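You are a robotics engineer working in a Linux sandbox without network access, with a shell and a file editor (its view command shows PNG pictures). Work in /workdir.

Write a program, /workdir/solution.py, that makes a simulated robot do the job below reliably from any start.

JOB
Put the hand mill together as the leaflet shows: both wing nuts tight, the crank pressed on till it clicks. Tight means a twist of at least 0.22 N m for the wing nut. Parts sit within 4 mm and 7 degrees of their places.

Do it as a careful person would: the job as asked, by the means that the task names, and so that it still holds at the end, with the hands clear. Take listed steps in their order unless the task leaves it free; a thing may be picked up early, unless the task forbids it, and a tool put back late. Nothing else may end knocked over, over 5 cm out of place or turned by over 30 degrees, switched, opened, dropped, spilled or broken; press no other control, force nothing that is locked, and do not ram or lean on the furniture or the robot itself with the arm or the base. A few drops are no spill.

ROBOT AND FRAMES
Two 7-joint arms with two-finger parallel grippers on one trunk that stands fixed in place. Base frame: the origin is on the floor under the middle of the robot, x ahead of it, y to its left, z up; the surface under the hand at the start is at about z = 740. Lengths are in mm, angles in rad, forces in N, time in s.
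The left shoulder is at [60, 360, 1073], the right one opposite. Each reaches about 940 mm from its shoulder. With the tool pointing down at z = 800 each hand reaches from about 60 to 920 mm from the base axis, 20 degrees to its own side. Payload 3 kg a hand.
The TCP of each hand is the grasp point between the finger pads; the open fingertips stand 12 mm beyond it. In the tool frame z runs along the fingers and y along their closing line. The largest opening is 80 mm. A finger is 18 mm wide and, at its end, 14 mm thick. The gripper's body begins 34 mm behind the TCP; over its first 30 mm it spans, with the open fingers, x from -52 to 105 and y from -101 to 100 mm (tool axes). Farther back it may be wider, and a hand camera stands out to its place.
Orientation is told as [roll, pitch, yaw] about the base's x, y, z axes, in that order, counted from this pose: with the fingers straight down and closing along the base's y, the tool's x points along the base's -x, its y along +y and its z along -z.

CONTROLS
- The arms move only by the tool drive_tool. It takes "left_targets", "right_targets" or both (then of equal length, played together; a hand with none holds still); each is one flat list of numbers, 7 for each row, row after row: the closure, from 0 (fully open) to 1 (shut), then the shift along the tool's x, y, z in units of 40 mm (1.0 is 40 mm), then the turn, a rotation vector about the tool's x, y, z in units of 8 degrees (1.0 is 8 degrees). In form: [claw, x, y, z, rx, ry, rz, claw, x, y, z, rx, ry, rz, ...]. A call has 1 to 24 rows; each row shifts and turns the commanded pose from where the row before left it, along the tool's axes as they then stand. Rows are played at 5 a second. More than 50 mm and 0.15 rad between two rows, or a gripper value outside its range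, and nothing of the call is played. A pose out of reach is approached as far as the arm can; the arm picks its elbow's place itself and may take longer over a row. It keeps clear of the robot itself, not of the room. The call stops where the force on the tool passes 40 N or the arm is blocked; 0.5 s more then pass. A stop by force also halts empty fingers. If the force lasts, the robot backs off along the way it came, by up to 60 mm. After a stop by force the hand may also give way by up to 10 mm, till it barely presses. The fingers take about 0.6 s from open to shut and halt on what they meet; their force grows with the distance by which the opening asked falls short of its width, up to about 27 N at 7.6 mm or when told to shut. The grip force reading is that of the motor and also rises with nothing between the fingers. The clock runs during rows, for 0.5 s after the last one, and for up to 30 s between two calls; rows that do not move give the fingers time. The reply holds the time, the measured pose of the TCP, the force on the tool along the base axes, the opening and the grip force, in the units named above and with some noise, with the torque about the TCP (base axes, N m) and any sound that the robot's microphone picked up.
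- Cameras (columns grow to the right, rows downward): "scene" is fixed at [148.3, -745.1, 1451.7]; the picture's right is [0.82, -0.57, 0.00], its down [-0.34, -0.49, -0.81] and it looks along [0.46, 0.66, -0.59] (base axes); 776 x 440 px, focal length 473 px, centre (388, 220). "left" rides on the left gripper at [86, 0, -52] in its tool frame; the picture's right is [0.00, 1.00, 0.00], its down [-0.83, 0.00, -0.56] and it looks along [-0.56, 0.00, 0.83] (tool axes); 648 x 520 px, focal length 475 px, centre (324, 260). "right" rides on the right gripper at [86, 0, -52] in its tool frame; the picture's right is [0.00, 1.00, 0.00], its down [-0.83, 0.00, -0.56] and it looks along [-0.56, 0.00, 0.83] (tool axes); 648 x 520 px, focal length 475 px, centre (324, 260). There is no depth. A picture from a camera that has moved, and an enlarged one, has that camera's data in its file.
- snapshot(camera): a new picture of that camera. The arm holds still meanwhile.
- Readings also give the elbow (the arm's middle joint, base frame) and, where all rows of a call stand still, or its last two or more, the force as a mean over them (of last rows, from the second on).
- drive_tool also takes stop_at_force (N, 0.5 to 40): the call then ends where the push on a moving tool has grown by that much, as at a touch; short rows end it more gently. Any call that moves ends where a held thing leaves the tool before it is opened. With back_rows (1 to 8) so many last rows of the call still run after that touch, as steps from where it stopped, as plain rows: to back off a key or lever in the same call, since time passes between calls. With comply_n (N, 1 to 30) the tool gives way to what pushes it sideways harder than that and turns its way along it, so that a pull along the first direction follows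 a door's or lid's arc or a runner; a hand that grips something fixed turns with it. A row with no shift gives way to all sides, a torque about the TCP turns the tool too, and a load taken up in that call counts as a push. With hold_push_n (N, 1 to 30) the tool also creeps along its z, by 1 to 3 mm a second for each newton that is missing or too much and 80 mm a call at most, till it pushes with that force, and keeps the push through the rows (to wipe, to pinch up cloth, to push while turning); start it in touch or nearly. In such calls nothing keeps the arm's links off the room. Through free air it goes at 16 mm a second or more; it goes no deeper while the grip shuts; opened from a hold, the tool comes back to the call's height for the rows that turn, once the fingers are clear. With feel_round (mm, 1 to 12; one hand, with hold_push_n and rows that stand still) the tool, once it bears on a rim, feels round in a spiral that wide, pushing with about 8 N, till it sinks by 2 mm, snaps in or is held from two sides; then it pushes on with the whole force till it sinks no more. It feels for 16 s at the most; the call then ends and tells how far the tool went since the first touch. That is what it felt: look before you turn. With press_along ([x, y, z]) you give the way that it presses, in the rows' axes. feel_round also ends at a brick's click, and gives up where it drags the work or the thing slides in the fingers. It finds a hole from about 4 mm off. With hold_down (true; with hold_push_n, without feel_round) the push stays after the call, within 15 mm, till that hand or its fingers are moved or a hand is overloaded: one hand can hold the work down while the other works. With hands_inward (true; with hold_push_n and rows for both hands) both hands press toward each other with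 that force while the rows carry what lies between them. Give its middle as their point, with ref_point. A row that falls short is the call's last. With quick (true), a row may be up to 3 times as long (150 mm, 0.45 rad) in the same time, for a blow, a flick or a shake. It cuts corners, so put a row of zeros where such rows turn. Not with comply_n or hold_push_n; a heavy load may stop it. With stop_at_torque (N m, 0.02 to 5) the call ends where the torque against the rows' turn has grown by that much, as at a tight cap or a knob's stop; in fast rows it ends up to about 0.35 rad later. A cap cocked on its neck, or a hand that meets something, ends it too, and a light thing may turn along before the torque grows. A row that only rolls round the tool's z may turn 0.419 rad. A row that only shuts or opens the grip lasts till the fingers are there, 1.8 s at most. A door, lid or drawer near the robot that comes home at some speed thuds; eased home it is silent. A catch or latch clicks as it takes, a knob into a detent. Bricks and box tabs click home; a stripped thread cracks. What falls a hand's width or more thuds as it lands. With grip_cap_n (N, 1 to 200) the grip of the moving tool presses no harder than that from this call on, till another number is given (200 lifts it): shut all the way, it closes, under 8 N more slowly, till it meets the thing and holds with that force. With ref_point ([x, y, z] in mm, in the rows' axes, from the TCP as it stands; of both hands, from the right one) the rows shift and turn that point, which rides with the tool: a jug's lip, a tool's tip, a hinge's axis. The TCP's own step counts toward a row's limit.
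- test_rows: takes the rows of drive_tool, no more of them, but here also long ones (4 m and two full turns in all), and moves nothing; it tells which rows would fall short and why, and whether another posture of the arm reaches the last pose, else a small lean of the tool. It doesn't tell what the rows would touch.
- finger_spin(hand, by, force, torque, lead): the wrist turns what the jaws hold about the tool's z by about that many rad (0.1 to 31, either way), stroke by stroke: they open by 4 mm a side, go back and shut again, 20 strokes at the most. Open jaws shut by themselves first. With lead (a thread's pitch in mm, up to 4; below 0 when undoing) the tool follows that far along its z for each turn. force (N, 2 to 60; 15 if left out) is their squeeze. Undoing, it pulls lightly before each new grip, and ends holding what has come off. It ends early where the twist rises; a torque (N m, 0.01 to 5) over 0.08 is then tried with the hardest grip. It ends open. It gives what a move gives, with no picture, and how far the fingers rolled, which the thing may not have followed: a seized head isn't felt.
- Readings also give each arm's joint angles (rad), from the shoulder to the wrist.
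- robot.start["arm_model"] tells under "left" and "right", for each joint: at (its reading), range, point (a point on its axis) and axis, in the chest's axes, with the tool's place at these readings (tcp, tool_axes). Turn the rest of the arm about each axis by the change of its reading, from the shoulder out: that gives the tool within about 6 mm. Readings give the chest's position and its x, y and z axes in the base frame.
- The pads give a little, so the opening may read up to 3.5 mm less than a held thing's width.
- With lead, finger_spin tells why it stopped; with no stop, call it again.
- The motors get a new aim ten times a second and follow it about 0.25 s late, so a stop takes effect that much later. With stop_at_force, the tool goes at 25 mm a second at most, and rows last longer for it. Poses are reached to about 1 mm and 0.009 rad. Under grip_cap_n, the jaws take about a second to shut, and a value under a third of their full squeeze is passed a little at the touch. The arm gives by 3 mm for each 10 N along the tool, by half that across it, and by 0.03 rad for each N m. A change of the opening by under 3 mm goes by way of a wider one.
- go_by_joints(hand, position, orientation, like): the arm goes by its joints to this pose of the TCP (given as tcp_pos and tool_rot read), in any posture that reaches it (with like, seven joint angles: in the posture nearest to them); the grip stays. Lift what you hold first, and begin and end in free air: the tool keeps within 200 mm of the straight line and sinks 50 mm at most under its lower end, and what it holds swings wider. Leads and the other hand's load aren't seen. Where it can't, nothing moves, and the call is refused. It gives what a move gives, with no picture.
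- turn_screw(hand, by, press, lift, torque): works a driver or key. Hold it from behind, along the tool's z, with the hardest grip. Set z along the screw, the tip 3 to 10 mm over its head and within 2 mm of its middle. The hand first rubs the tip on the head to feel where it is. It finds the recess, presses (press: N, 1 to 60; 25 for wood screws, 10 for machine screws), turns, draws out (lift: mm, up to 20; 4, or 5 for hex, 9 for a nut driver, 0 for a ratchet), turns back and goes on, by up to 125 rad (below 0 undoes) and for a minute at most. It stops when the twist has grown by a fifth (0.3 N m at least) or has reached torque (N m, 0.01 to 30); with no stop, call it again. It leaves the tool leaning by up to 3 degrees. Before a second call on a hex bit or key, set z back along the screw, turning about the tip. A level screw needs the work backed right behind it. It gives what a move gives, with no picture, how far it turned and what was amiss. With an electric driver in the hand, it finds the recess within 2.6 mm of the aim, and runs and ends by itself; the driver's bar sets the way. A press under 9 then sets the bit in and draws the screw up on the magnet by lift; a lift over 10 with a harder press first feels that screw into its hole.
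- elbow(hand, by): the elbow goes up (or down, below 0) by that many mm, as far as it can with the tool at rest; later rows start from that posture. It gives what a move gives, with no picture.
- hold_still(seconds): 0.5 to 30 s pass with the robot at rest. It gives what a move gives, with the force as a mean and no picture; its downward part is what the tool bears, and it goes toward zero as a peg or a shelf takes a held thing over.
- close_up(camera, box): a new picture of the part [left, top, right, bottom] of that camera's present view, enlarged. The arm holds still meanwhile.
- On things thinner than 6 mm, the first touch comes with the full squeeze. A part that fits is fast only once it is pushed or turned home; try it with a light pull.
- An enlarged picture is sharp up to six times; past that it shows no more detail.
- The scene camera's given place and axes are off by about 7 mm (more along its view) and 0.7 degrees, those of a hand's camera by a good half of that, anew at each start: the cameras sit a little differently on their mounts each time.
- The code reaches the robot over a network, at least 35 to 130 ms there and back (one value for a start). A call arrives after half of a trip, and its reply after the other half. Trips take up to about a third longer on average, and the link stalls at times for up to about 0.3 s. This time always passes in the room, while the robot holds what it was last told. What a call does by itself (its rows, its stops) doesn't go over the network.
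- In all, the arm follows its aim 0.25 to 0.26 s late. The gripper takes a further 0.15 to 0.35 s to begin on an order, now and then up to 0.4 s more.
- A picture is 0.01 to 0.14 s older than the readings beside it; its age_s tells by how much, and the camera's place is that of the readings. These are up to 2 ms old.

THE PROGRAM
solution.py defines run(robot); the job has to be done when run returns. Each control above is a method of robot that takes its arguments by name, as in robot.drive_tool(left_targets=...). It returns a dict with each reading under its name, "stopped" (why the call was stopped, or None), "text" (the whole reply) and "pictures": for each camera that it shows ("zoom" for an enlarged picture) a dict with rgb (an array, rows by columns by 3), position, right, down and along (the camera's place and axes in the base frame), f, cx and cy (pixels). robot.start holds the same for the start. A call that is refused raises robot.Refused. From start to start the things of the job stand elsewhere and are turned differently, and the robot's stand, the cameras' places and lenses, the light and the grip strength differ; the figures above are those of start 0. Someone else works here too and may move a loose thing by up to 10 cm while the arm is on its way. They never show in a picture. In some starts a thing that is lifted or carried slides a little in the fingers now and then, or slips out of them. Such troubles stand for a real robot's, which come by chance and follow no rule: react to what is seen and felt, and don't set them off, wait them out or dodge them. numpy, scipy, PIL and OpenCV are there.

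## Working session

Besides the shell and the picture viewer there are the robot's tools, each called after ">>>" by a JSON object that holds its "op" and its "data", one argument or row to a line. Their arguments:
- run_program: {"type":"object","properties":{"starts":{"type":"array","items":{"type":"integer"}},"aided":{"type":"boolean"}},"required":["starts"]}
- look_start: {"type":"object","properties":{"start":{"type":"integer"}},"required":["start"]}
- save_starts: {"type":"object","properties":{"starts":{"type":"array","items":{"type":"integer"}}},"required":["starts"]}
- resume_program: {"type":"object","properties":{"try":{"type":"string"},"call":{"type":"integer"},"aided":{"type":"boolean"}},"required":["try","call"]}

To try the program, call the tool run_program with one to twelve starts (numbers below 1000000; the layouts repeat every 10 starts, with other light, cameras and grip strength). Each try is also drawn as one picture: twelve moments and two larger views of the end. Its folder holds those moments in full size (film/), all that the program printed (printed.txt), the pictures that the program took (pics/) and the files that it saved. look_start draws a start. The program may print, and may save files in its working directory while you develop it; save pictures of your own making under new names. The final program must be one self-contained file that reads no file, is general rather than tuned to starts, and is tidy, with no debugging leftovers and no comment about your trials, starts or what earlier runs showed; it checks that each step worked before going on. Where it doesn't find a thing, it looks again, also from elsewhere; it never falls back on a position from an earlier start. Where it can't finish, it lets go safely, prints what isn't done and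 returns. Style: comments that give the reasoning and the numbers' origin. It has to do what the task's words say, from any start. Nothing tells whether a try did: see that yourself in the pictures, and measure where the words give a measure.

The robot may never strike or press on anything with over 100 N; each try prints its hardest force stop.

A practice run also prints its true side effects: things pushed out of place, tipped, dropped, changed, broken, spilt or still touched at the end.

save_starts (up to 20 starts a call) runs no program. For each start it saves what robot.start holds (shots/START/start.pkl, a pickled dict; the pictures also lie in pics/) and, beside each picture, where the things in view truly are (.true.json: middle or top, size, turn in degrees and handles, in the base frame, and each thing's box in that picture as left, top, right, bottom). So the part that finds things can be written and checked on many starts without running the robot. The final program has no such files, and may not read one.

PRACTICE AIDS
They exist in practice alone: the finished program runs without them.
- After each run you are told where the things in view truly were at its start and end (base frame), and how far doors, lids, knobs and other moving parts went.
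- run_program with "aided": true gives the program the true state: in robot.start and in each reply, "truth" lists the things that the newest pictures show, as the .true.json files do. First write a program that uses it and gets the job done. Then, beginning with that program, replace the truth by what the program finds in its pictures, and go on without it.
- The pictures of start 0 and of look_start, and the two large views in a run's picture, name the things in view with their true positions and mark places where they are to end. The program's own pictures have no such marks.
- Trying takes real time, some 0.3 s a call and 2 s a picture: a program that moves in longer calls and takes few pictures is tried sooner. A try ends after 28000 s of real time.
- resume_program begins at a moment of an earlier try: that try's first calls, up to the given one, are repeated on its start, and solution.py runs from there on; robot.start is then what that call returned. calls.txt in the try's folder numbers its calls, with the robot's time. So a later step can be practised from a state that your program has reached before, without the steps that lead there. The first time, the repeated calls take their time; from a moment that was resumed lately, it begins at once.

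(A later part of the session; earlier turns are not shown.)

```bash
cd /workdir && cat src/70_job.py
```

```text
# ----------------------------------------------------------------------------
# The job.
# ----------------------------------------------------------------------------
TRIES = 7
TIGHT = 0.32  # N m; 0.22 is asked for, and the rest is margin for the reading's noise
# Where to try next, across the axis, if a part is stopped at its entry; its holes have 0.5 mm of play.
FEELS = [(0, 0), (0, 0), (0.8, 0), (-0.8, 0), (0, 0.8), (0, -0.8), (1.2, 1.2), (-1.2, -1.2), (1.2, -1.2), (-1.2, 1.2)]


class Job(Bench):
    def watch(self, part):
        """Brings the other hand's camera to where it sees the part go on."""
        observer = self.other(self.arms[part.side])
        target, heading, dip, reach = part.watch
        goal = viewpoint(apply(self.mill.pose, target), heading, dip, reach)
        if distance(observer.tool, goal) > 5:
            self.put_back(observer)
            observer.jaws(80)
            self.travel(observer, goal)

    def both_views(self, arm, part):
        """From the side of each hand; one view alone tells little about the depth along it."""
        return [self.look(arm), self.look(self.other(arm), part.middle, part.shape.size / 2 + 35)]

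    def offset(self, part):
        """How far out along its axis a part is from its home, and how far off that axis (mm, rad)."""
        T = inverse(self.home(part)) @ part.pose
        return T[1, 3], norm(T[[0, 2], 3]), angle_between(T[:3, 1], Y)

    def inspect(self, arm, part):
        """Measures a part that has been let go on the mill."""
        self.watch(part)
        guesses = [self.home(part, self.offset(part)[0]) @ seat for seat in part.seats]
        if self.best_fit(part, guesses, guesses[0], [1, 4, 1, 0.03, 0.2, 0.03], self.both_views(arm, part)) < SEEN:
            part.lost()
            raise Setback(f"the {part.name} is not on the mill")

    def slide_on(self, arm, part):
        """Brings the held part along its axis onto the mill, to where it can be let go."""
        def tool(offset, aside=(0, 0)):
            return arm.carrying(self.home(part, offset, arm.grip.roll) @ pose((aside[0], 0, aside[1])))

        self.travel(arm, tool(part.entry + 16))
        self.watch(part)
        for aside in FEELS:
            for standoff in (10, 5, 5):
                if not self.measure(arm, self.both_views(arm, part)):
                    raise Setback(f"the {part.name} cannot be made out in the fingers")
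                offset, off_axis, tilt = self.offset(part)
                if part.entry + 1 < offset < part.entry + 11 and off_axis < 1 and tilt < 0.02:
                    break
                arm.move(tool(part.entry + standoff), step=5, stop_at_force=part.force)
                arm.settle(tool(part.entry + standoff))
            arm.settle(tool(part.entry + 2.5, aside), near=0.25)
            arm.heard = ""
            arm.move(tool(part.release, aside), step=4, stop_at_force=part.force)
            if self.offset(part)[0] < part.release + part.leeway:
                return
            arm.move(tool(part.entry + 6), step=4)
        raise Setback(f"the {part.name} does not go on")

    def push_home(self, arm, part):
        """Pushes a part on with the fingertips.  The hand leans by 30 degrees, so that their
        edge leads, 14 mm ahead of the TCP and 6 mm under it."""
        back, height, opening = part.push
        upright = self.home(part)

        def tool(offset):
            return upright @ pose((0, offset + back + 13.8, height + 6), axes_from(leaning(np.pi / 6), Y))

        arm.jaws(opening)
        for force in (10, 15, 20):
            start = tool(self.offset(part)[0] + 10)
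            self.travel(arm, start)
            arm.settle(start, near=0.7)
            arm.move(tool(-5), step=4, stop_at_force=force)
            offset = (arm.tool - tool(0))[:3, 3] @ upright[:3, 1]
            part.pose = self.home(part, max(offset, 0))
            arm.move(tool(offset + 15), step=8)
            if offset < 2:
                break
        arm.move(backed(arm.tool, 40), step=12)

    def turn_nut(self, arm, nut, angle, **options):
        """Turns the hand about the stud; an angle above 0 is clockwise."""
        seat = self.home(nut)
        riding = inverse(seat) @ arm.tool
        angles = np.linspace(0, angle, int(np.ceil(abs(angle) / 0.135)) + 1)[1:]
        return arm.follow([rolled(seat, -a) @ riding for a in angles], **options)

    def nut_roll(self, nut, way):
        """How far a direction is turned clockwise about the stud from straight up."""
        x, _, z = self.home(nut)[:3, :3].T @ way
        return 1.2 + wrap(np.arctan2(-x, z) - 1.2)

    def grip_nut(self, arm, nut, offset, roll):
        """Turns the open hand, well off the bridge, till the wings are between the fingers, and grips the hub."""
        def tool(roll, back):
            return backed(self.home(nut, offset, -roll) @ nut.grips[0].pose, back)

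        now = self.nut_roll(nut, arm.tool[:3, 0])
        arm.move(tool(now, 14), step=8)
        arm.follow([tool(angle, 14) for angle in np.linspace(now, roll, int(abs(roll - now) / 0.13) + 2)[1:]])
        nut.pose = self.home(nut, offset, -roll)
        arm.move(tool(roll, 2), step=5, stop_at_force=6)
        arm.settle(tool(roll, 2), near=0.5)
        arm.jaws(0)
        if abs(arm.opening - nut.grips[0].width) > 3:
            self.let_go(arm, nut.span)
            raise Setback("the wing nut is not between the fingers")

    def tighten(self, arm, nut):
        """Half a turn at a time: then the wings are between the fingers again for the next grip."""
        axis, grip = self.home(nut)[:3, 1], nut.grips[0]

        def roll():
            return self.nut_roll(nut, arm.tool[:3, 0])

        if not (arm.held and arm.grip is grip):
            self.let_go(arm, nut.span)
            self.travel(arm, backed(self.home(nut) @ grip.pose, 55))
            self.inspect(arm, nut)
            self.grip_nut(arm, nut, self.offset(nut)[0], self.nut_roll(nut, nut.pose[:3, 2]) % np.pi)
        offset = min(self.offset(nut)[0], nut.thread)
        arm.held = None  # the stud holds it from here on
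        for _ in range(22):
            seated = not self.turn_nut(arm, nut, max(np.pi - max(roll() - 0.3, 0), 0.1),
                                       hold_push_n=4, stop_at_torque=0.12)
            offset = 0 if seated and offset < 2 else max(offset - 0.5, 0)
            while seated and roll() < 3.7:
                self.turn_nut(arm, nut, 0.08)
                if arm.reading("torque") @ axis > TIGHT - 0.05 and arm.twist(axis) > TIGHT:
                    return self.let_go(arm, nut.span)
            arm.jaws(nut.span)
            # On a seated nut the hub slips till the wings lie against the fingers' edges, 0.5 rad behind.
            self.grip_nut(arm, nut, offset, roll() - np.pi - 0.3 * seated)
        self.let_go(arm, nut.span)
        raise Setback("the wing nut does not get tight")

    def crank_arcs(self, crank, grip, room):
        """The tool's clear ways round from the crank's level position till it hangs.  The handle
        turns between the pads; only at the end the hand leans along, away from where the handle is headed."""
        level = self.home(crank, 0, grip.roll)
        down = np.pi / 2 * np.sign(level[2, 2])
        for whole, short in itertools.product((down, -3 * down), (0, 0.4)):
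            angles = np.linspace(0, whole - short * np.sign(whole), int(abs(whole) / 0.08))
            poses = []
            for angle in angles[1:]:
                lean = np.sign(whole) * max(0.45 - abs(angles[-1] - angle) / 2, 0)
                handle = apply(rolled(level, angle), (95, 0, 0)) - apply(rolled(level, lean), (95, 0, 0))
                poses.append((shifted(rolled(level, lean) @ grip.pose, handle), rolled(level, angle)))
            if all(min(room.gap(tool, grip.opening), room.gap_of(crank, T)) > 8 for tool, T in poses):
                yield [tool for tool, _ in poses]

    def in_cranks_way(self, thing):
        crank = self.parts[6]
        if crank.done or thing.name == "crank":
            return False
        return not any(self.crank_arcs(crank, crank.grips[1], Room([thing], self.table)))

    def caught(self, arm, crank):
        """Tries the crank's catch with a light pull.  That also draws back the auger, which has
        given way by its end play."""
        way = self.home(crank)[:3, 1]
        for _ in range(12):
            arm.move(shifted(arm.tool, way * 1.5))
            if arm.force() @ way < -3:
                arm.move(shifted(arm.tool, -way * 1))
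                return True
        return False

    def finish_crank(self, arm, crank):
        if not (re.search("snap|click", arm.heard) and self.caught(arm, crank)):
            arm.move(arm.carrying(self.home(crank, crank.entry + 10, arm.grip.roll)), step=4)
            crank.on_mill = False
            raise Setback("the crank did not click")
        # Let go as it is, it would swing; so it is led down in a light grip.
        room = Room(self.known(self.mill, *(part for part in self.parts if part.on_mill)), self.table)
        start = inverse(self.home(crank, 0, arm.grip.roll) @ arm.grip.pose) @ arm.tool
        arm.held = None
        for poses in self.crank_arcs(crank, arm.grip, room):
            poses = [tool @ start for tool in poses]
            if arm.reaches(poses):
                arm.jaws(0, grip_cap_n=5)
                arm.follow(poses)
                break
        arm.jaws(arm.grip.width + crank.slack, grip_cap_n=200)
        self.let_go(arm, arm.grip.width + crank.slack)
        crank.pose = self.home(crank, 0, np.pi / 2)

    def look_on_mill(self, arm, part):
        """A part that slipped when it was lined up with its place may have stayed on the mill."""
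        offset, off_axis, _ = self.offset(part.last_seen)
        if off_axis < 25 and offset < part.entry + 80 * isinstance(part, Hopper):
            part.pose = self.home(part, min(offset, part.entry - 4))
            self.let_go(arm, arm.grip.opening)
            with contextlib.suppress(Setback):
                self.inspect(arm, part)
                part.on_mill = not isinstance(part, Hopper) or self.is_home(part)

    def is_home(self, part):
        offset, off_axis, tilt = self.offset(part)
        return np.hypot(offset, off_axis) < 3.5 and tilt < 0.1

    def mount(self, part):
        arm = self.arms[part.side]
        if part.pose is None:
            self.look_on_mill(arm, part)
        if not part.on_mill:
            if not (arm.held is part and arm.grip.roll is not None) and not self.pick(arm, part, to_mount=True):
                self.set_aside(part)
                raise Setback(f"the {part.name} had to be moved first")
            self.slide_on(arm, part)
            part.on_mill = True
        if isinstance(part, WingNut):
            self.tighten(arm, part)
        elif isinstance(part, Crank) and arm.held:
            self.finish_crank(arm, part)
        elif arm.held:
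            self.let_go(arm, arm.grip.width + part.slack)
        if part.push:
            self.push_home(arm, part)
        self.inspect(arm, part)
        if not self.is_home(part):
            part.on_mill = not isinstance(part, Hopper)  # the others can be pushed on; this one is lifted off again
            raise Setback(f"the {part.name} is not home")
        part.done = True

    def in_the_way(self, part):
        """Whether a part could not be gripped any more once the parts before it are on the mill."""
        before = self.parts[:self.parts.index(part)]
        things = [*self.known(part, *before), *(other.at(self.home(other, 0, np.pi / 2 * isinstance(other, Crank)))
                                                for other in before)]
        return not self.holds(self.arms[part.side], part, Room(things, self.table), True) or self.in_cranks_way(part)

    def make_room(self, part):
        if part.pose is None:
            self.find(self.arms[part.side], part)
        if self.arms[part.side].held is part or self.in_the_way(part):
            self.set_aside(part)

    def persist(self, step, *what):
        """Tries a step again and again; after two tries with the same grip, from a new one."""
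        for tries in range(TRIES):
            try:
                if tries and tries % 2 == 0:
                    for arm in self.arms.values():
                        if not (arm.held and arm.held.on_mill):
                            self.put_back(arm)
                            self.park(arm)
                return step(*what)
            except Setback as setback:
                if tries == TRIES - 1:
                    raise
                print(f"Trying again: {setback}.")

    def assemble(self):
        first_views = [self.view(self.arms[side], self.robot.start["pictures"][side]) for side in ("right", "left")]
        self.persist(self.find_mill, first_views)
        self.persist(self.survey)
        for part in self.parts[3:]:
            self.persist(self.make_room, part)
        *inner, near_nut, far_nut, crank, hopper = self.parts
        # The second nut draws the bridge on, so the first is tried again after it.
        for part in (*inner, near_nut, far_nut, near_nut, crank, hopper):
            self.persist(self.mount, part)

    def clear_hands(self):
        """Puts down or lets go of what is still held, and takes the hands away."""
        for arm in self.arms.values():
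            with contextlib.suppress(Setback, self.robot.Refused):
                if arm.held and arm.held.on_mill:
                    self.let_go(arm, arm.grip.width + arm.held.slack)
                self.put_back(arm)
            with contextlib.suppress(Setback, self.robot.Refused):
                self.park(arm)


def run(robot):
    job = Job(robot)
    try:
        job.assemble()
    except (Setback, robot.Refused) as setback:
        print(f"Stopped: {setback}.")
    job.clear_hands()
    missing = [part.name for part in job.parts if not part.done]
    print("Not done: " + ", ".join(missing) if missing else "Done: the mill is put together.")
```

```bash
cd /workdir && cat dbg.py && cat slips.py && cat off.py && cat t7.py t9.py t11.py t14.py t15.py sl.py
```

```text
# ======================= development harness (not part of the final program) =======================
import time as _time, traceback as _tb, pickle as _pickle
np.set_printoptions(precision=1, suppress=True, linewidth=200)
_log = open('log.txt', 'w'); _print = print
def print(*a): _print(*a, file=_log, flush=True)
_S = dict(n=0, truth=[], job=None, t0=_time.time(), calls=0)
def _t(): return '[%4.0f #%d]' % (_S['job'].arms['left'].readings['time_s'], _S['calls'])
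def _draw(view, things, tag):
    im = np.clip(np.exp(view.log) - 10, 0, 255).astype(np.uint8)[:, :, ::-1].copy()
    for t in things:
        for u, v in view.edge_points(t, [o for o in _S['job'].known() if o is not t and o.name != t.name or (o.name == 'wing nut' and o is not t)])[1]:
            cv2.circle(im, (int(u * 16), int(v * 16)), 10, (0, 255, 0), -1, cv2.LINE_AA, 4)
    _S['n'] += 1
    cv2.imwrite('d%03d_%s.jpg' % (_S['n'], tag.replace(' ', '')), im)
    return _S['n']
def _truth(thing):
    c = [t for t in _S['truth'] if thing.name.split()[0] in t['name']] if thing.name != 'mill' and thing.pose is not None else []
    if not c: return ''
    t = min(c, key=lambda t: norm(vec(*t['centre']) - thing.middle))
    return ' err%s tilt%s' % (thing.middle - t['centre'], t['tilt'])
class _Robot:
    def __init__(self, robot): self.r = robot; self.start = robot.start; self.Refused = robot.Refused
    def __getattr__(self, name):
        def call(**k):
            _S['calls'] += 1
            if _S['calls'] > 2000 or _time.time() - _S['t0'] > 4200: raise RuntimeError('dev cap')
            r = getattr(self.r, name)(**k)
            if r.get('truth'): _S['truth'] = r['truth']
            if name == 'test_rows' and 'every row' not in r['text'] and _S.get('lastreach') != _t()[:5]: _S['lastreach'] = _t()[:5]; print('      reach:', re.sub(r'row [\d, ]+\(', '(', r['text'])[:110].replace('\n', ' '))
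            if name == 'drive_tool':
                side = 'left' if 'left_targets' in k else 'right'
                h = re.findall('heard: .*', r['text'])
                h += re.findall('.*leant.*', r['text'])
                if h or (r['stopped'] and not re.search('as much as was asked|by the amount asked', r['stopped'])):
                    print('    ', _t(), 'STOP', str(r['stopped'])[:250], h, np.array(r[side + '_force']), np.array(r[side + '_tcp_pos']), r[side + '_opening'])
            return r
        return call
def _wrap(cls, name, after=None, before=None):
    f = getattr(cls, name)
    def g(self, *a, **k):
        if before: before(self, *a, **k)
        r = f(self, *a, **k)
        if after: after(self, r, *a, **k)
        return r
    setattr(cls, name, g)
_fit = fit
def fit(views, loose, *a, **k):
    _S['share'] = _fit(views, loose, *a, **k); return _S['share']
_init = Job.__init__
def _i(self, robot): _S['job'] = self; _init(self, robot)
Job.__init__ = _i
def _sight(self, r, view, thing, **k):
    if r and not _S.get('quiet'): print(_t(), 'saw', thing.name, thing.middle, 's%.2f' % _S.pop('sc', 0), _truth(thing), _draw(view, [thing], thing.name))
    elif not r and not _S.get('quiet'): print(_t(), 'no', thing.name, 's%.2f' % _S.pop('sc', 0), _draw(view, [], 'no' + thing.name))
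_wrap(Bench, 'sight', _sight)
_wrap(Bench, 'rate', lambda self, r, *a: _S.update(sc=max(_S.get('sc', 0), r[0])))
def _ex(self, r, arm, view, p):
    print(_t(), 'examine', p.name, r, 's%.2f' % _S.pop('sc', 0), _S['bf'], *([p.middle, 'tilt %.0f' % np.degrees(angle_between(p.pose[:3, 1], Z)), _truth(p)] if r else []), [_draw(v, [p] if r else [], 'ex' + p.name) for v in (_S['views'] if _S['bf'] else [view])]); _S['bf'] = ''
_wrap(Bench, 'examine', _ex)
def _sv(self, r):
    _S['quiet'] = 0
    print(_t(), 'survey', '; '.join('%s %s' % (t.name, t.middle.round().astype(int)) for t in self.known(self.mill)))
_wrap(Bench, 'survey', _sv, lambda self: _S.update(quiet=1))
_wrap(Bench, 'find_mill', lambda self, r, v: print(_t(), 'mill', self.mill.pose[:3, 3], turn_vector(self.mill.pose[:3, :3]) * 1e3, 'e%.2f' % _S['share'][0], [np.r_[a.camera.mount[:3, 3], turn_vector(a.camera.mount[:3, :3]) * 1e3] for a in self.arms.values()]))
def _ms(self, r, arm, views):
    p = arm.held; e = arm.grip.pose @ arm.hold; T = inverse(self.home(p, 0, arm.grip.roll or 0)) @ p.pose
    print(_t(), ' held', p.name, _S['bf'], 'slide', e[:3, 3], turn_vector(e[:3, :3]) * 1e3, 'rel', T[:3, 3], turn_vector(T[:3, :3]) * 1e3, _truth(p), [_draw(v, [p, self.mill], 'held' + p.name) for v in views]); _S['bf'] = ''
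_wrap(Bench, 'measure', _ms)
_S['bf'] = ''
_wrap(Bench, 'best_fit', lambda self, r, part, g, fr, sl, views: _S.update(bf=_S['bf'] + 'e%.2f ' % r, views=views))
_wrap(Bench, 'feel_mills_height', lambda self, r, arm: print(_t(), 'felt %.1f -> %.1f' % (r, self.mill.pose[2, 3] + r)))
_insp = Job.inspect
def _inspect(self, arm, p):
    try: _insp(self, arm, p)
    finally:
        print(_t(), ' inspect', p.name, _S['bf'], *([np.array(self.offset(p)) * (1, 1, 1e3), _truth(p)] if p.pose is not None else []), [_draw(v, [p] if p.pose is not None else [], 'insp' + p.name) for v in _S['views']]); _S['bf'] = ''
Job.inspect = _inspect
_wrap(Arm, 'force', lambda self, r: print(_t(), '   force', r, self.tool[:3, 3], self.opening))
_wrap(Part, 'lost', before=lambda self: print(_t(), 'LOST', self.name, self.middle, [(t['centre'], t['tilt'], t['yaw']) for t in _S['truth'] if self.name.split()[0] in t['name']]))
_wrap(Bench, 'pick', lambda self, r, arm, part, to_mount: print(_t(), 'pick', part.name, r, arm.opening, (part.grips + [arm.grip]).index(arm.grip) if r else ''))
_wrap(Bench, 'put_down', lambda self, r, *a: print(_t(), 'put down'))
_mv = Arm.move
def _move(self, *g, **k):
    r = _mv(self, *g, **k)
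    if 'stop_at_force' in k and (not r or _S.get('v')):
        print(_t(), '   touch', self.side, 'left', (g[-1][:3, 3] - self.tool[:3, 3]), 'F', self.reading('force'), 'w', self.opening)
    return r
Arm.move = _move
_wrap(Job, 'slide_on', lambda self, r, arm, p: print(_t(), 'on', p.name, np.array(self.offset(p)) * (1, 1, 1e3)))
_wrap(Job, 'push_home', lambda self, r, arm, p: print(_t(), 'pushed', p.name, np.array(self.offset(p))))
_wrap(Arm, 'twist', lambda self, r, axis: print(_t(), '   twist %.2f' % r, self.opening))
def _tn(self, r, arm, nut, angle, **k):
    if k and (not r or _S.get('v')): print(_t(), '   stroke', r, 'roll %.2f' % self.nut_roll(nut, arm.tool[:3, 0]), apply(inverse(self.home(nut)), arm.tool[:3, 3]), arm.reading('force'), 'T%.2f' % arm.reading('torque')[1], arm.opening)
_wrap(Job, 'turn_nut', _tn)
_wrap(Job, 'mount', lambda self, r, p: print(_t(), '== DONE', p.name, 'real %.0f' % (_time.time() - _S['t0'])))
_run = run
def run(robot):
    try: _run(_Robot(robot))
    except Exception: print(_tb.format_exc())
    _print(''.join(l for l in open('log.txt') if l.startswith(('Trying', 'Stopped', 'Not done', 'Done', 'Traceback', 'RuntimeError')))[-600:])


# dev: the test itself opens the fingers once for some parts, to practise the recoveries
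_getattr = _Robot.__getattr__
def _ga(self, name):
    call = _getattr(self, name)
    if name != 'drive_tool': return call
    def drive(**k):
        j = _S['job']
        if 'rng' not in _S:
            _S['rng'] = rng = np.random.default_rng(int(self.start['pictures']['left']['rgb'].sum()))
            _S['when'] = {i: rng.uniform(1, 22) for i in range(8) if rng.random() < ODDS[i]}; _S['since'] = {}
            print('slips', _S['when'])
        key = 'left_targets' if 'left_targets' in k else 'right_targets'; arm = j.arms[key[:-8]]
        if arm.held and not arm.held.on_mill and j.parts.index(arm.held) in _S['when']:
            i = j.parts.index(arm.held); now = arm.readings['time_s']; t = now - _S['since'].setdefault(i, now)
            n = len(k[key]) // 7
            if t + 0.2 * n + 0.5 > _S['when'][i]:
                m = int(np.clip((_S['when'].pop(i) - t) / 0.2, 1, n))
                r = call(**{**k, key: k[key][:7 * m]})
                c = 1 - min(r[arm.side + '_opening'] + 10, 80) / 80
                call(**{key: [c, 0, 0, 0, 0, 0, 0] * 6})
                r = call(**{key: [1, 0, 0, 0, 0, 0, 0]})
                print(_t(), 'LET SLIP', arm.held.name, r[arm.side + '_tcp_pos'], r[arm.side + '_opening'])
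                return r
        return call(**k)
    return drive
_Robot.__getattr__ = _ga
import pickle,json,time,sys,glob
for f in sorted(glob.glob('/workdir/src/*.py')): exec(open(f).read())
from mont import mont
np.set_printoptions(precision=1,suppress=True,linewidth=170)
class Fake:
    Refused=Exception
    def __init__(s,n): s.start=pickle.load(open(f'/workdir/shots/{n}/start.pkl','rb'))
    def test_rows(s,**k): return {'text':'every row is in reach'}
def draw(view,things):
    im=np.clip(np.exp(view.log)-10,0,255).astype(np.uint8)[:,:,::-1].copy()
    for t in things:
        for u,v in view.edge_points(t,[o for o in things if o is not t])[1]: cv2.circle(im,(int(u*16),int(v*16)),10,(0,255,0),-1,cv2.LINE_AA,4)
    return im
MILLS={0:(650,-130),1:(650,-130),2:(650,-30),3:(650,-30),4:(650,-130),5:(650,-80),6:(700,-80),7:(650,-30),8:(650,-80),9:(650,70)}
def world(s):
    """A job whose things are where the start pictures show them, corrected by the truth."""
    import os
    j=Job(Fake(s)); f=f'/workdir/v/w{s}.pkl'; things=[j.mill,j.leaflet,j.block,j.rack,*j.parts]
    if os.path.exists(f):
        for t,T in zip(things,pickle.load(open(f,'rb'))): t.pose=T
    else:
        tr=[]
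        for c in ('scene','left','right'):
            for t in json.load(open(f'/workdir/shots/{s}/pics/000_{c}.true.json'))['things']:
                if not any(u['centre']==t['centre'] for u in tr): tr.append(t)
        j.mill.pose=pose((*MILLS[s%10],880))
        v=j.view(j.arms['right'],j.robot.start['pictures']['right']); j.sight(v,j.leaflet); j.sight(v,j.block)
        for p in j.parts:
            t=[t for t in tr if p.name.split()[0] in t['name']][0]; tr.remove(t); a=np.radians(t['yaw'])
            R={'auger':turn(Z*a),'eared':np.eye(3),'hubbed':np.eye(3),'bridge':turn(Z*(a-np.pi/2)),'wing':turn(Z*(a+np.pi/2))@UPRIGHT,'crank':turn(Z*(a-np.pi))@turn(X*np.pi),'hopper':UPRIGHT}[p.name.split()[0]]
            p.pose=pose(vec(*t['centre'])-R@p.shape.middle,R)
        j.rack.pose=j.parts[1].pose
        pickle.dump([t.pose for t in things],open(f,'wb'))
    for a in j.arms.values():
        a.readings[a.side+'_tcp_pos']=[560,520*a.sign,1080]; a.readings[a.side+'_tool_rot']=[0,0,0]
    return j
exec(open('off.py').read())
for s in range(10):
    j=world(s); o=[]
    for p in j.parts:
        arm=j.arms[p.side]; t0=time.time()
        h=j.holds(arm,p,j.room(arm,p),True); w=j.in_the_way(p) if p in j.parts[3:] else False
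        o.append(f"{p.name[:5]}:{len(h)}/g{p.grips.index(h[0][1]) if h else '-'}" + (f"*t{np.degrees(turn_between(h[0][2],p.pose)):.0f}" if h and 'plate' in p.name else ''))
        if w:
            m=j.holds(arm,p,j.room(arm,p),False); o[-1]+=f" WAY({len(m)})"
            if m:
                _,g,T=m[0]; p.pose=p.taken_from=T; arm.held,arm.grip,arm.hold=p,g,inverse(j.room(arm).off_the_table(T@g.pose,g.opening))@T; t0=time.time(); f=j.free_places(arm,p); arm.held=None
                o[-1]+=f" ->{len(f)} {p.at(f[0]).middle[:2].round() if f else ''} {time.time()-t0:.1f}s"
                if f: p.pose=f[0]
    print(s,'; '.join(o))
exec(open('off.py').read())
rng=np.random.default_rng(0)
# part, rest, centre, sigma, yaw, yaw sigma
cases=[(0,0,(0,190),30,0,.5),(1,1,(0,78),8,0,.15),(1,1,(0,78),8,np.pi,.15),(1,2,(20,90),40,0,3),(2,1,(0,130),35,0,3),(2,2,(0,90),35,0,3),(3,0,(0,100),15,0,.3),
 (4,0,(-60,86),45,0,3),(4,1,(-60,86),45,0,3),(5,1,(60,86),45,0,3),(5,4,(60,86),45,0,3),(6,1,(42,-190),15,np.pi,.2),(7,1,(90,-80),90,0,3)]
for k,r,c,sg,yaw,ys in [cases[int(i)] for i in sys.argv[1:]] or cases:
        res=[]; bad=[]; t0=time.time()
        for n in range(20):
            j=world((0,2,3,5,6,8)[n%6]); p=j.parts[k]; rests=(*p.rests,*p.falls)
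            for q in j.parts[:k]: q.pose=j.home(q,0,np.pi/2*isinstance(q,Crank)); q.on_mill=q.done=True
            arm=j.arms[p.side]; room=j.room(arm,p); rest,per=rests[r]
            for _ in range(200):
                xy=(*rng.normal(c,sg),-140)
                T=pose(apply(j.mill.pose,xy),turn(Z*rng.normal(yaw,ys)))@shifted(rest,-apply(rest,p.shape.middle)*(1,1,0))
                if room.gap_of(p,T)>4 and xy[0]>-125: break
            else: continue
            p.pose=T
            ok=lambda a,m,*b:[1 for c,g,T in j.holds(a,p,j.room(a,p,*b),m) if a.strain(T@g.pose)<2]
            res.append(2 if ok(arm,True) else 1 if ok(arm,False) or ok(j.other(arm),False) else 3 if any(ok(arm,False,q) for q in j.parts[k+1:] if distance(q.pose,T)<250) else 0)
            if not res[-1]: bad.append((*np.round(xy[:2]).astype(int).tolist(),))
        print(p.name,r,'direct',res.count(2),'move',res.count(1),'neighbour',res.count(3),'none',res.count(0),bad,'%.0fs'%(time.time()-t0),flush=True)
exec(open('off.py').read())
def case(s,k,xy,yaw,r=0,mounted=True):
    j=world(s); p=j.parts[k]; rest,per=(*p.rests,*p.falls)[r]
    for q in j.parts[:k*mounted]: q.pose=j.home(q,0,np.pi/2*isinstance(q,Crank)); q.on_mill=q.done=True
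    p.pose=pose(apply(j.mill.pose,(*xy,-140)),turn(Z*yaw))@shifted(rest,-apply(rest,p.shape.middle)*(1,1,0))
    out=[]
    for a in j.arms.values():
        room=j.room(a,p); h=j.holds(a,p,room,False)
        out.append((len(h),*[(float(round(c,1)),round(g.opening),round(np.degrees(angle_between((T@g.pose)[:3,2],-Z))),float(round(room.gap(room.off_the_table(T@g.pose,g.opening),g.opening),1))) for c,g,T in h[:2]]))
    print(s,k,xy,round(yaw,1),r,*out,flush=True)
if __name__=='__main__':
  for yaw in (0,0.7,1.57,2.3):
    case(9,4,(-4,49),yaw,mounted=False); case(2,4,(-60,48),yaw); case(2,5,(60,48),yaw); case(9,4,(-17,23),yaw,2)
exec(open('off.py').read())
j=world(1); p=j.parts[5]; arm=j.arms['left']; print(apply(inverse(j.mill.pose),p.middle))
room=j.room(arm,p)
for c,g,T in j.holds(arm,p,room,False):
    t=room.off_the_table(T@g.pose,g.opening)
    p0=p.pose
    p.pose=p.taken_from=T; arm.held,arm.grip,arm.hold=p,g,inverse(t)@T
    print(round(c,2),t[:3,2].round(2).tolist(),t[:3,0].round(2).tolist(),round(g.opening),round(room.gap(t,g.opening),2),p.bottom,len(j.free_places(arm,p))); arm.held=None; p.pose=p0
exec(open('t4.py').read().split("if __name__")[0])
from multiprocessing import Pool
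small=lambda f:cv2.resize(cv2.imread(f),(32,26),interpolation=cv2.INTER_AREA).astype(float)
def setup(d):
    s=int(d.split('start')[1]); j=world(s%10); log=open(d+'/log.txt').read()
    for a,t in zip(j.arms.values(),re.findall(r'array\(\[(.*?)\]\)',log)): six=np.array(eval(t)); a.camera.mount=nudge(np.r_[six[:3],six[3:]/1e3])
    for a in j.arms.values(): load(j,f'{d}/pics/000_{a.side}.json').colours
    pics={f:small(f[:-5]+'.png') for f in glob.glob(d+'/pics/*t.json')}
    def view(n):
        x=small(glob.glob(f'{d}/d{int(n):03d}_*')[0]); f=min(pics,key=lambda f:np.abs(pics[f]-x).mean())
        return load(j,f) if np.abs(pics[f]-x).mean()<4 else None
    return j,log,view
def rate(j,view,thing,T,slack,scales):
    found=thing.at(T); share,=fit([view],[Loose(found,pose(found.middle),slack)],scales,j.known(thing))
    return share+j.silhouettes(view,thing).match(found.pose,0)[0],found.pose
def one(d):
    j,log,view=setup(d); out=[]; rng=np.random.default_rng(1)
    for name,at,n in re.findall(r'\] saw (\D+?) \[(.*?)\] s.* (\d+)\n',log):
        at=vec(*at.split()); c=[p for p in j.parts if p.name==name and norm(p.middle-at)<7]
        if not c or name not in sys.argv[1].split(','): continue
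        p=c[0]; v=view(n)
        if v is None: continue
        row=[]
        for _ in range(3):
            T=pose(p.middle+rng.normal(0,1,3)*(1,1,.3),turn(Z*rng.normal(0,.08)))@shifted(p.pose,-p.middle)
            for sc in ((4,2.5,1.5,1,.6),(1.5,1.2,1,.8,.6)):
                s,U=rate(j,v,p,T,IN_PLACE,sc); row.append('%.2f/%3.0f/%.1f'%(s,np.degrees(turn_between(U,p.pose)),norm(p.at(U).middle-p.middle)))
            row.append('|')
        out.append(f'{name:12s} {d[5:]} {n:>3s} '+' '.join(row))
    return out
if __name__=='__main__':
    cv2.setNumThreads(1)
    for l in sorted(sum(Pool(2).map(one,sorted(glob.glob('runs/033_*'))),[])): print(l)
import re,sys,glob,numpy as np
for f in sorted(sum((glob.glob(f'runs/{r}_*/log.txt') for r in sys.argv[1:]),[])):
    prev=None; out=[]
    for l in open(f):
        if '] pick ' in l: prev=np.zeros(6); first=True
        m=re.search(r'\[ *(\d+) #\d+\]  held (\w+).*slide \[(.*?)\] \[(.*?)\]',l)
        if m:
            v=np.array((m[3]+' '+m[4]).split(),float); d=v-prev
            if np.abs(d[:3]).max()>2.8 or np.abs(d[3:]).max()>60: out.append(f"{m[1]}s {m[2]}{'*' if first else ''} {d[:3].round().astype(int).tolist()}{d[3:].round(-1).astype(int).tolist()}")
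            prev=v; first=False
        if 'left the tool' in l: out.append('OUT@'+re.search(r'\[ *(\d+)',l)[1])
    print(f[5:17],'; '.join(out[:7]))
```

```bash
cd /workdir && ls runs | tail -40 && cat runs/033_start110/printed.txt | head -60
```

```text
027_start39
028_start40
028_start41
028_start42
028_start43
028_start44
028_start45
028_start46
028_start47
028_start48
028_start49
028_start50
028_start51
029_start52
029_start53
029_start54
029_start55
029_start56
029_start57
029_start58
029_start59
029_start60
029_start61
030_start54
031_start54
032_start54
033_start100
033_start101
033_start102
033_start103
033_start104
033_start105
033_start106
033_start107
033_start108
033_start109
033_start110
033_start111
034_start109
035_start110
Trying again: the wing nut slipped out of the fingers.
Trying again: the fingers did not get hold of the wing nut.
Trying again: the wing nut does not go on.
Trying again: the wing nut slipped out of the fingers.
Trying again: the wing nut is not between the fingers.
Trying again: the wing nut is not between the fingers.
Stopped: the wing nut is not between the fingers.
Not done: wing nut, wing nut, crank, hopper
```

```bash
cd /workdir && cut -c1-260 runs/033_start110/log.txt | sed -n '/DONE bridge/,$p' | head -90
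```

```text
[ 286 #248] == DONE bridge real 348
[ 296 #253] saw wing nut [672.8 304.6 750.3] s1.66  30
[ 304 #260] pick wing nut True 14.2 0
     [ 304 #262] STOP stopped in row 15 (left hand): the held thing left the tool; the commanded pose is now the measured one [] [-0.6 -0.4 -0.4] [628.6 112.  826.5] 0.0
[ 307 #262] LOST wing nut [628.6 109.2 824.1] []
Trying again: the wing nut slipped out of the fingers.
[ 324 #272] examine wing nut True s1.64 e0.68  [666.9 180.2 747.1] tilt 85  [31, 32, 33]
[ 333 #276] saw wing nut [667.2 180.9 747.5] s1.70  34
Trying again: the fingers did not get hold of the wing nut.
[ 364 #297] saw wing nut [670.9 175.3 748.2] s1.35  35
[ 376 #308] pick wing nut True 34.9 2
[ 389 #316]  held wing nut e0.84 e0.84  slide [ 0.1 -1.   0.3] [ -70.7 -248.3  489.7] rel [ 5.  31.2  0.5] [ -69.1 -246.3  493.8]  [36, 37]
[ 396 #324]  held wing nut e0.81 e0.84  slide [-0.8 -2.6 -0.1] [ -92.2 -237.   499. ] rel [ 0.2 25.1  0.4] [-36.9 -72.7 177.3]  [38, 39]
[ 403 #332]  held wing nut e0.79 e0.84  slide [-0.6 -2.3 -0.1] [ -96.  -230.5  499.8] rel [ 0.4 25.2  0.4] [-39.5 -65.8 178.5]  [40, 41]
[ 414 #347]  held wing nut e0.79 e0.84  slide [-0.9 -2.7 -0.1] [ -96.3 -229.8  495.3] rel [ 0.1 25.   0.3] [-40.1 -64.9 174. ]  [42, 43]
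[ 421 #355]  held wing nut e0.77 e0.84  slide [-0.9 -2.6 -0.1] [-102.  -225.8  493.8] rel [ 0.1 25.1  0.4] [-45.1 -60.1 173.1]  [44, 45]
[ 427 #363]  held wing nut e0.78 e0.83  slide [-0.8 -2.5 -0.1] [-102.1 -225.4  495. ] rel [ 0.2 25.1  0.4] [-45.1 -59.7 174.3]  [46, 47]
[ 439 #378]  held wing nut e0.77 e0.84  slide [-0.7 -2.4 -0.1] [-102.1 -226.6  495.8] rel [ 0.3 25.2  0.5] [-45.2 -60.9 175.1]  [48, 49]
[ 446 #386]  held wing nut e0.80 e0.84  slide [-0.8 -2.4 -0.1] [-104.6 -226.6  489.8] rel [ 0.2 25.2  0.5] [-48.  -60.3 169.3]  [50, 51]
[ 452 #394]  held wing nut e0.79 e0.84  slide [-0.7 -2.4 -0.1] [-100.1 -228.   490.1] rel [ 0.3 25.3  0.4] [-43.9 -62.4 169.3]  [52, 53]
[ 464 #409]  held wing nut e0.78 e0.84  slide [-0.8 -2.4 -0.1] [-102.5 -229.7  490.4] rel [ 0.2 25.2  0.5] [-46.4 -63.6 169.6]  [54, 55]
[ 470 #417]  held wing nut e0.79 e0.84  slide [-0.8 -2.6 -0. ] [-101.2 -231.7  489.6] rel [ 0.2 25.1  0.5] [-45.5 -65.8 168.7]  [56, 57]
[ 476 #425]  held wing nut e0.78 e0.84  slide [-0.8 -2.7 -0. ] [-101.4 -232.7  489.1] rel [ 0.1 25.   0.5] [-45.9 -66.8 168.3]  [58, 59]
[ 488 #440]  held wing nut e0.78 e0.84  slide [-0.7 -2.5 -0. ] [-104.4 -227.6  494.3] rel [ 0.3 25.1  0.5] [-47.7 -61.4 173.7]  [60, 61]
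[ 494 #448]  held wing nut e0.78 e0.84  slide [-0.8 -2.6 -0.1] [-102.8 -231.2  493.7] rel [ 0.1 25.1  0.5] [-46.8 -65.2 173. ]  [62, 63]
[ 501 #456]  held wing nut e0.79 e0.84  slide [-0.9 -2.6 -0. ] [-103.4 -233.5  488.3] rel [ 0.  25.1  0.5] [-48.1 -67.2 167.6]  [64, 65]
[ 512 #471]  held wing nut e0.79 e0.84  slide [-0.9 -2.7 -0.1] [-108.3 -224.1  481.5] rel [ 0.  25.   0.4] [-51.9 -56.9 161.5]  [66, 67]
[ 518 #479]  held wing nut e0.79 e0.84  slide [-0.8 -2.6 -0. ] [-106.7 -229.8  484.3] rel [ 0.1 25.1  0.5] [-51.  -62.9 164. ]  [68, 69]
[ 524 #487]  held wing nut e0.79 e0.84  slide [-0.8 -2.5 -0. ] [-104.5 -231.6  487.8] rel [ 0.2 25.2  0.5] [-48.9 -65.1 167.2]  [70, 71]
[ 536 #502]  held wing nut e0.79 e0.83  slide [-0.8 -2.5 -0. ] [-109.9 -229.   488. ] rel [ 0.1 25.2  0.5] [-53.7 -61.7 167.9]  [72, 73]
[ 542 #510]  held wing nut e0.78 e0.84  slide [-0.8 -2.4  0. ] [-110.2 -230.1  491.2] rel [ 0.2 25.2  0.6] [-54.  -62.8 171.2]  [74, 75]
[ 548 #518]  held wing nut e0.79 e0.84  slide [-0.8 -2.4  0.1] [-108.5 -231.6  491.1] rel [ 0.2 25.2  0.5] [-52.6 -64.6 170.9]  [76, 77]
[ 560 #533]  held wing nut e0.79 e0.84  slide [-0.8 -2.5  0. ] [-110.4 -229.4  488.7] rel [ 0.2 25.1  0.6] [-54.3 -62.1 168.7]  [78, 79]
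[ 566 #541]  held wing nut e0.77 e0.84  slide [-0.9 -2.6 -0. ] [-111.5 -230.1  489.6] rel [ 0.1 25.1  0.5] [-55.3 -62.6 169.6]  [80, 81]
[ 572 #549]  held wing nut e0.80 e0.84  slide [-0.9 -2.6 -0. ] [-114.9 -225.   486. ] rel [ 0.1 25.1  0.5] [-58.1 -57.  166.4]  [82, 83]
[ 584 #564]  held wing nut e0.79 e0.84  slide [-0.8 -2.5  0.1] [-115.4 -227.3  480.6] rel [ 0.2 25.1  0.6] [-59.4 -58.9 161.1]  [84, 85]
[ 590 #572]  held wing nut e0.78 e0.84  slide [-0.8 -2.4  0. ] [-110.5 -231.1  489.7] rel [ 0.2 25.2  0.6] [-54.6 -63.7 169.6]  [86, 87]
[ 596 #580]  held wing nut e0.79 e0.84  slide [-0.9 -2.6 -0. ] [-106.8 -235.5  489.6] rel [ 0.  25.1  0.5] [-51.7 -68.6 169.2]  [88, 89]
[ 608 #595]  held wing nut e0.78 e0.85  slide [-0.9 -2.7 -0. ] [-107.6 -234.9  488. ] rel [ 0.  25.   0.6] [-52.4 -67.9 167.6]  [90, 91]
[ 614 #603]  held wing nut e0.78 e0.85  slide [-1.  -2.8 -0.1] [-103.5 -239.7  488.5] rel [-0.1 25.   0.5] [-49.2 -73.2 167.7]  [92, 93]
[ 621 #611]  held wing nut e0.79 e0.84  slide [-0.9 -2.6  0. ] [-107.3 -238.6  488.2] rel [ 0.1 25.1  0.6] [-52.7 -71.5 167.7]  [94, 95]
Trying again: the wing nut does not go on.
     [ 647 #633] STOP stopped in row 19 (left hand): the held thing left the tool; the commanded pose is now the measured one ['heard: thud'] [-1.   1.6 -1. ] [ 560.5  476.1 1061.6] 0.0
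[ 651 #633] LOST wing nut [ 568.5  475.1 1050. ] []
Trying again: the wing nut slipped out of the fingers.
[ 665 #647] examine wing nut True s1.61 e0.66  [554.6 410.1 746.6] tilt 89  [96, 97, 98]
[ 672 #651] saw wing nut [555.4 410.4 746.5] s1.31  99
[ 684 #661] pick wing nut True 34.2 6
[ 694 #669]  held wing nut e0.86  slide [0.9 0.4 0.2] [-0.8 43.5  3.2] rel [ 1.1 31.1 -0.5] [-1.  52.9  2.9]  [100, 101]
[ 699 #676]  held wing nut e0.86  slide [0.8 0.  0.7] [-2.9 42.  -0.5] rel [ 0.2 23.9  0.3] [-1.2 -4.6 -1.6]  [102, 103]
     [ 704 #682] STOP stopped in row 4 (left hand): the held thing left the tool; the commanded pose is now the measured one ['heard: thud'] [ 1.8 -6.4 -0.8] [589.6 -65.7 885.8] 5.1
[ 705 #682]    touch left left [ 0.1 -1.  -0.3] F [ 1.8 -6.4 -0.8] w 5.1
[ 705 #682] on wing nut [4.5 0.3 5. ]
[ 717 #689]  inspect wing nut e0.59  [-5.1  2.3 45.8]  [104, 105]
Trying again: the wing nut is not between the fingers.
[ 737 #706]  inspect wing nut e0.56  [-5.5  2.1 44.7]  [106, 107]
Trying again: the wing nut is not between the fingers.
[ 774 #731]  inspect wing nut e0.58  [-11.1   3.3  22.2]  [108, 109]
Stopped: the wing nut is not between the fingers.
Not done: wing nut, wing nut, crank, hopper
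```

```bash
cd /workdir && cut -c1-260 runs/033_start104/log.txt | sed -n '/DONE bridge/,$p' | head -70; echo; cut -c1-260 runs/033_start106/log.txt | sed -n '/DONE bridge/,$p' | head -50
```

```text
[ 346 #305] == DONE bridge real 386
[ 356 #310] saw wing nut [658.7  82.6 750.5] s1.67  35
[ 363 #316] pick wing nut True 13.9 0
[ 370 #323]  held wing nut e0.87  slide [-0.9  0.3  0.2] [13.2 11.3  1.1] rel [-0.9 30.3 -0.6] [16.3  6.3  2.5]  [36, 37]
[ 376 #331]  held wing nut e0.87  slide [-0.6  0.1  0.5] [14. 12. 10.] rel [ 0.2 24.5 -0.1] [-0.6  2.6  4.3]  [38, 39]
[ 383 #337]    touch left left [-0.1 -3.4  0.6] F [-1.3  0.8  0.8] w 13.9
[ 383 #337] on wing nut [6.9 0.7 3.3]
[ 624 #454]    stroke False roll 1.21 [ 0.1 16.6  0.1] [ 1.8 -0.1  0.2] T-0.06 13.0
[ 632 #464]    twist 0.22 13.3
[ 636 #468]    twist 0.25 13.4
[ 639 #472]    twist 0.29 13.3
[ 642 #476]    twist 0.28 13.3
[ 646 #480]    twist 0.36 13.4
[ 649 #484]  inspect wing nut e0.86  [0.1 0.3 4.4]  [40, 41]
[ 649 #484] == DONE wing nut real 741
[ 659 #489] saw wing nut [738.3 299.9 750.4] s1.69  42
[ 668 #497] pick wing nut True 14.1 0
[ 684 #506]  held wing nut e0.87  slide [-0.4  0.9  0.9] [12.9  5.7 -6.3] rel [ 1.2 32.   1.8] [ 7.5 -5.3 -0.9]  [43, 44]
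     [ 684 #507] STOP None ['heard: thud'] [ 0.8 -0.6  0. ] [709.9 -47.9 879.4] 14.3
     [ 686 #508] STOP stopped in row 1 (left hand): the held thing left the tool; the commanded pose is now the measured one [] [-0.2 -1.   0.7] [708.9 -47.4 878.4] 0.0
[ 687 #508] LOST wing nut [708.7 -50.  879.5] []
Trying again: the wing nut slipped out of the fingers.
[ 694 #512] examine wing nut False s0.89  [45]
      reach: left hand would fall short: (row 6: the arm is stretched; short by 11.0 mm and 0.105 rad; no clear posture rea
[ 706 #524] examine wing nut True s1.67 e0.66  [ 729.  -132.   746.3] tilt 89  [46, 47, 48]
[ 706 #524] pick wing nut False 79.9 
      reach: left hand would fall short: (row 7: the arm is stretched; short by 13.0 mm and 0.209 rad; no clear posture rea
      reach: left hand would fall short: (row 7: the arm is stretched; short by 14.0 mm and 0.192 rad; no clear posture rea
      reach: left hand would fall short: (row 7: the arm is stretched; short by 8.0 mm and 0.122 rad; no clear posture reac
      reach: left hand would fall short: (row 7: the arm is stretched; short by 4.0 mm and 0.07 rad; no clear posture reach
      reach: left hand would fall short: (row 6: the arm is stretched; short by 4.0 mm and 0.052 rad; no clear posture reac
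      reach: left hand would fall short: (row 7: the arm is stretched; short by 13.0 mm and 0.192 rad; no clear posture rea
      reach: left hand would fall short: (row 6: the arm is stretched; short by 6.0 mm and 0.087 rad; no clear posture reac
      reach: left hand would fall short: (row 7: the arm is stretched; short by 9.0 mm and 0.14 rad; no clear posture reach
[ 728 #561] pick wing nut False 47.6 
      reach: right hand would fall short: (row 10: the arm is stretched; short by 10.0 mm and 0.052 rad; another posture of
      reach: right hand would fall short: (row 11: the arm is stretched; short by 15.0 mm and 0.105 rad; no clear posture r
      reach: right hand would fall short: (row 11: the arm is stretched; short by 9.0 mm and 0.07 rad; no clear posture rea
      reach: right hand would fall short: (row 11: the arm is stretched; short by 23.0 mm and 0.175 rad; no clear posture r
      reach: right hand would fall short: (row 11: the arm is stretched; short by 30.0 mm and 0.227 rad; no clear posture r
      reach: right hand would fall short: (row 20: the arm is stretched; short by 11.0 mm and 0.07 rad; no clear posture re
[ 748 #596] pick wing nut False 45.7 
Trying again: the wing nut lies where it cannot be gripped.
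[ 750 #600] pick wing nut False 47.6 
      reach: left hand would fall short: (row 11: the arm is stretched; short by 24.0 mm and 0.105 rad; no clear posture re
      reach: left hand would fall short: (row 13: the arm is stretched; short by 27.0 mm and 0.105 rad; no clear posture re
      reach: left hand would fall short: (row 11: the arm is stretched; short by 44.0 mm and 0.192 rad; no clear posture re
      reach: left hand would fall short: (row 11: the arm is stretched; short by 22.0 mm and 0.105 rad; no clear posture re
      reach: left hand would fall short: (row 12: the arm is stretched; short by 6.0 mm and 0.017 rad; no clear posture rea
      reach: left hand would fall short: (row 11: the arm is stretched; short by 29.0 mm and 0.14 rad; no clear posture rea
      reach: left hand would fall short: (row 13: the arm is stretched; short by 45.0 mm and 0.192 rad; no clear posture re
      reach: left hand would fall short: (row 11: the arm is stretched; short by 32.0 mm and 0.157 rad; no clear posture re
[ 766 #637] pick wing nut False 48.0 
      reach: right hand would fall short: (row 10: the arm is stretched; short by 10.0 mm and 0.052 rad; another posture of
      reach: right hand would fall short: (row 11: the arm is stretched; short by 16.0 mm and 0.122 rad; no clear posture r
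      reach: right hand would fall short: (row 11: the arm is stretched; short by 10.0 mm and 0.07 rad; no clear posture re
      reach: right hand would fall short: (row 15: the arm is stretched; short by 12.0 mm and 0.07 rad; another posture of 
      reach: right hand would fall short: (row 11: the arm is stretched; short by 24.0 mm and 0.175 rad; no clear posture r
      reach: right hand would fall short: (row 11: the arm is stretched; short by 30.0 mm and 0.227 rad; no clear posture r
      reach: right hand would fall short: (row 20: the arm is stretched; short by 13.0 mm and 0.087 rad; no clear posture r
[ 783 #673] pick wing nut False 45.7 
Trying again: the wing nut lies where it cannot be gripped.
[ 783 #673] pick wing nut False 48.0 
      reach: left hand would fall short: (row 11: the arm is stretched; short by 24.0 mm and 0.105 rad; no clear posture re
      reach: left hand would fall short: (row 13: the arm is stretched; short by 27.0 mm and 0.105 rad; no clear posture re
      reach: left hand would fall short: (row 11: the arm is stretched; short by 44.0 mm and 0.192 rad; no clear posture re
      reach: left hand would fall short: (row 11: the arm is stretched; short by 21.0 mm and 0.105 rad; no clear posture re
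      reach: left hand would fall short: (row 12: the arm is stretched; short by 5.0 mm and 0.017 rad; no clear posture rea
      reach: left hand would fall short: (row 11: the arm is stretched; short by 29.0 mm and 0.14 rad; no clear posture rea
      reach: left hand would fall short: (row 13: the arm is stretched; short by 44.0 mm and 0.192 rad; no clear posture re

[ 362 #306] == DONE bridge real 425
[ 366 #310] saw wing nut [715.5 264.4 750.6] s1.59  45
[ 377 #319] pick wing nut True 14.4 0
[ 385 #327]  held wing nut e0.87  slide [-0.2  1.  -0.4] [-0.6 -3.4 -3.6] rel [ 0.1 31.6  0.9] [ 0.9 -5.4 -2.9]  [46, 47]
[ 391 #335]  held wing nut e0.87  slide [-0.1  0.6 -0.3] [ 4.7 -1.3 -1.1] rel [ 0.7 24.3  0.5] [9.4 4.1 6.5]  [48, 49]
[ 398 #341]    touch left left [-0.6 -3.3  0.2] F [ 0.3  0.5 -0.1] w 14.4
[ 398 #341] on wing nut [6.8 0.6 0.6]
[ 654 #476]    stroke False roll 1.22 [ 0.8 17.  -0.1] [0.6 0.3 0. ] T-0.02 13.3
[ 664 #487]    twist 0.24 14.1
[ 667 #491]    twist 0.26 13.6
[ 671 #495]    twist 0.31 13.7
[ 674 #499]    twist 0.35 13.9
[ 678 #503]  inspect wing nut e0.86  [-0.3  0.7  6. ]  [50, 51]
[ 678 #503] == DONE wing nut real 817
[ 688 #508] saw wing nut [814.  118.  750.8] s1.57  52
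[ 696 #514] pick wing nut True 14.5 0
     [ 696 #516] STOP stopped in row 14 (left hand): the held thing left the tool; the commanded pose is now the measured one ['heard: thud'] [ 0.5  0.  -0.5] [805.5 100.2 880.5] 0.0
[ 700 #516] LOST wing nut [805.  100.5 877.2] []
Trying again: the wing nut slipped out of the fingers.
[ 718 #527] examine wing nut True s1.73 e0.76  [837.9  36.3 752. ] tilt 1  [53, 54, 55]
      reach: left hand would fall short: (row 7: the arm is stretched; short by 9.0 mm and 0.087 rad; no clear posture reac
[ 722 #534] pick wing nut False 30.1 
[ 733 #540] saw wing nut [837.8  36.3 751.2] s1.75  56
[ 742 #547] pick wing nut True 3.3 12
[ 745 #550]  held wing nut e0.76 e0.76  slide [ 5.7 -7.9  6.8] [ -4.5  -5.9 -88.7] rel [  19.5  116.  -111.4] [1553.3 -277.6 -389.4]  [57]
[ 757 #559] put down
Trying again: the wing nut had to be moved first.
[ 767 #567] no wing nut s0.87 58
[ 767 #567] LOST wing nut [779.3  90.  751.1] []
[ 782 #577] examine wing nut True s1.71 e0.77  [770.5 110.1 751.5] tilt 1  [59, 60, 61]
[ 789 #581] saw wing nut [769.  110.2 751. ] s1.71  62
[ 803 #594] pick wing nut True 14.1 0
[ 816 #602]  held wing nut e0.87  slide [ 1.   0.5 -1. ] [27.3 -6.7 10.1] rel [-1.  31.7 -0.4] [ 23.7 -13.4  -1.1]  [63, 64]
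[ 822 #610]  held wing nut e0.87  slide [ 0.4  0.4 -0.8] [ 8.6 -3.5  7.7] rel [-1.1 23.9  0.1] [-23.8   4.7  -3.4]  [65, 66]
[ 827 #618]  held wing nut e0.87  slide [ 0.3  0.3 -0.9] [11.5 -2.9  8.5] rel [-0.4 18.7  0.1] [-3.2  2.1  5.4]  [67, 68]
[ 833 #624]    touch left left [  0.6 -12.1  -0.5] F [-0.1  1.2 -0.1] w 14.1
[ 834 #627]  held wing nut e0.87  slide [ 0.4  0.1 -1.1] [12.6 -1.8  8.7] rel [ 0.5 20.7  0.1] [2.6 1.5 0.6]  [69, 70]
[ 837 #629]    touch left left [-0.7 -2.9  0.4] F [0.2 0.9 0. ] w 14.1
[ 837 #629] on wing nut [6.4 0.9 2.8]
[1059 #738]    stroke False roll 1.20 [ 0.3 16.6 -0.2] [-0.7  0.8  0.1] T0.00 13.2
[1104 #782]    stroke False roll 0.54 [ 0.1 16.1  0. ] [-0.4  1.3  1.9] T0.08 13.2
[1110 #790]    twist 0.21 13.7
[1114 #794]    twist 0.42 14.1
[1117 #798]  inspect wing nut e0.86  [0.1 0.6 2.9]  [71, 72]
[1117 #798] == DONE wing nut real 1228
[1128 #807]  inspect wing nut e0.85  [0.3 0.3 6.2]  [73, 74]
[1143 #816]    stroke False roll 1.98 [-0.  15.1 -0.1] [-0.9  0.1 -0.3] T0.11 13.5
[1147 #821]    twist 0.50 14.4
[1150 #825]  inspect wing nut e0.86  [-0.1  0.7  5.1]  [75, 76]
[1150 #825] == DONE wing nut real 1262
```

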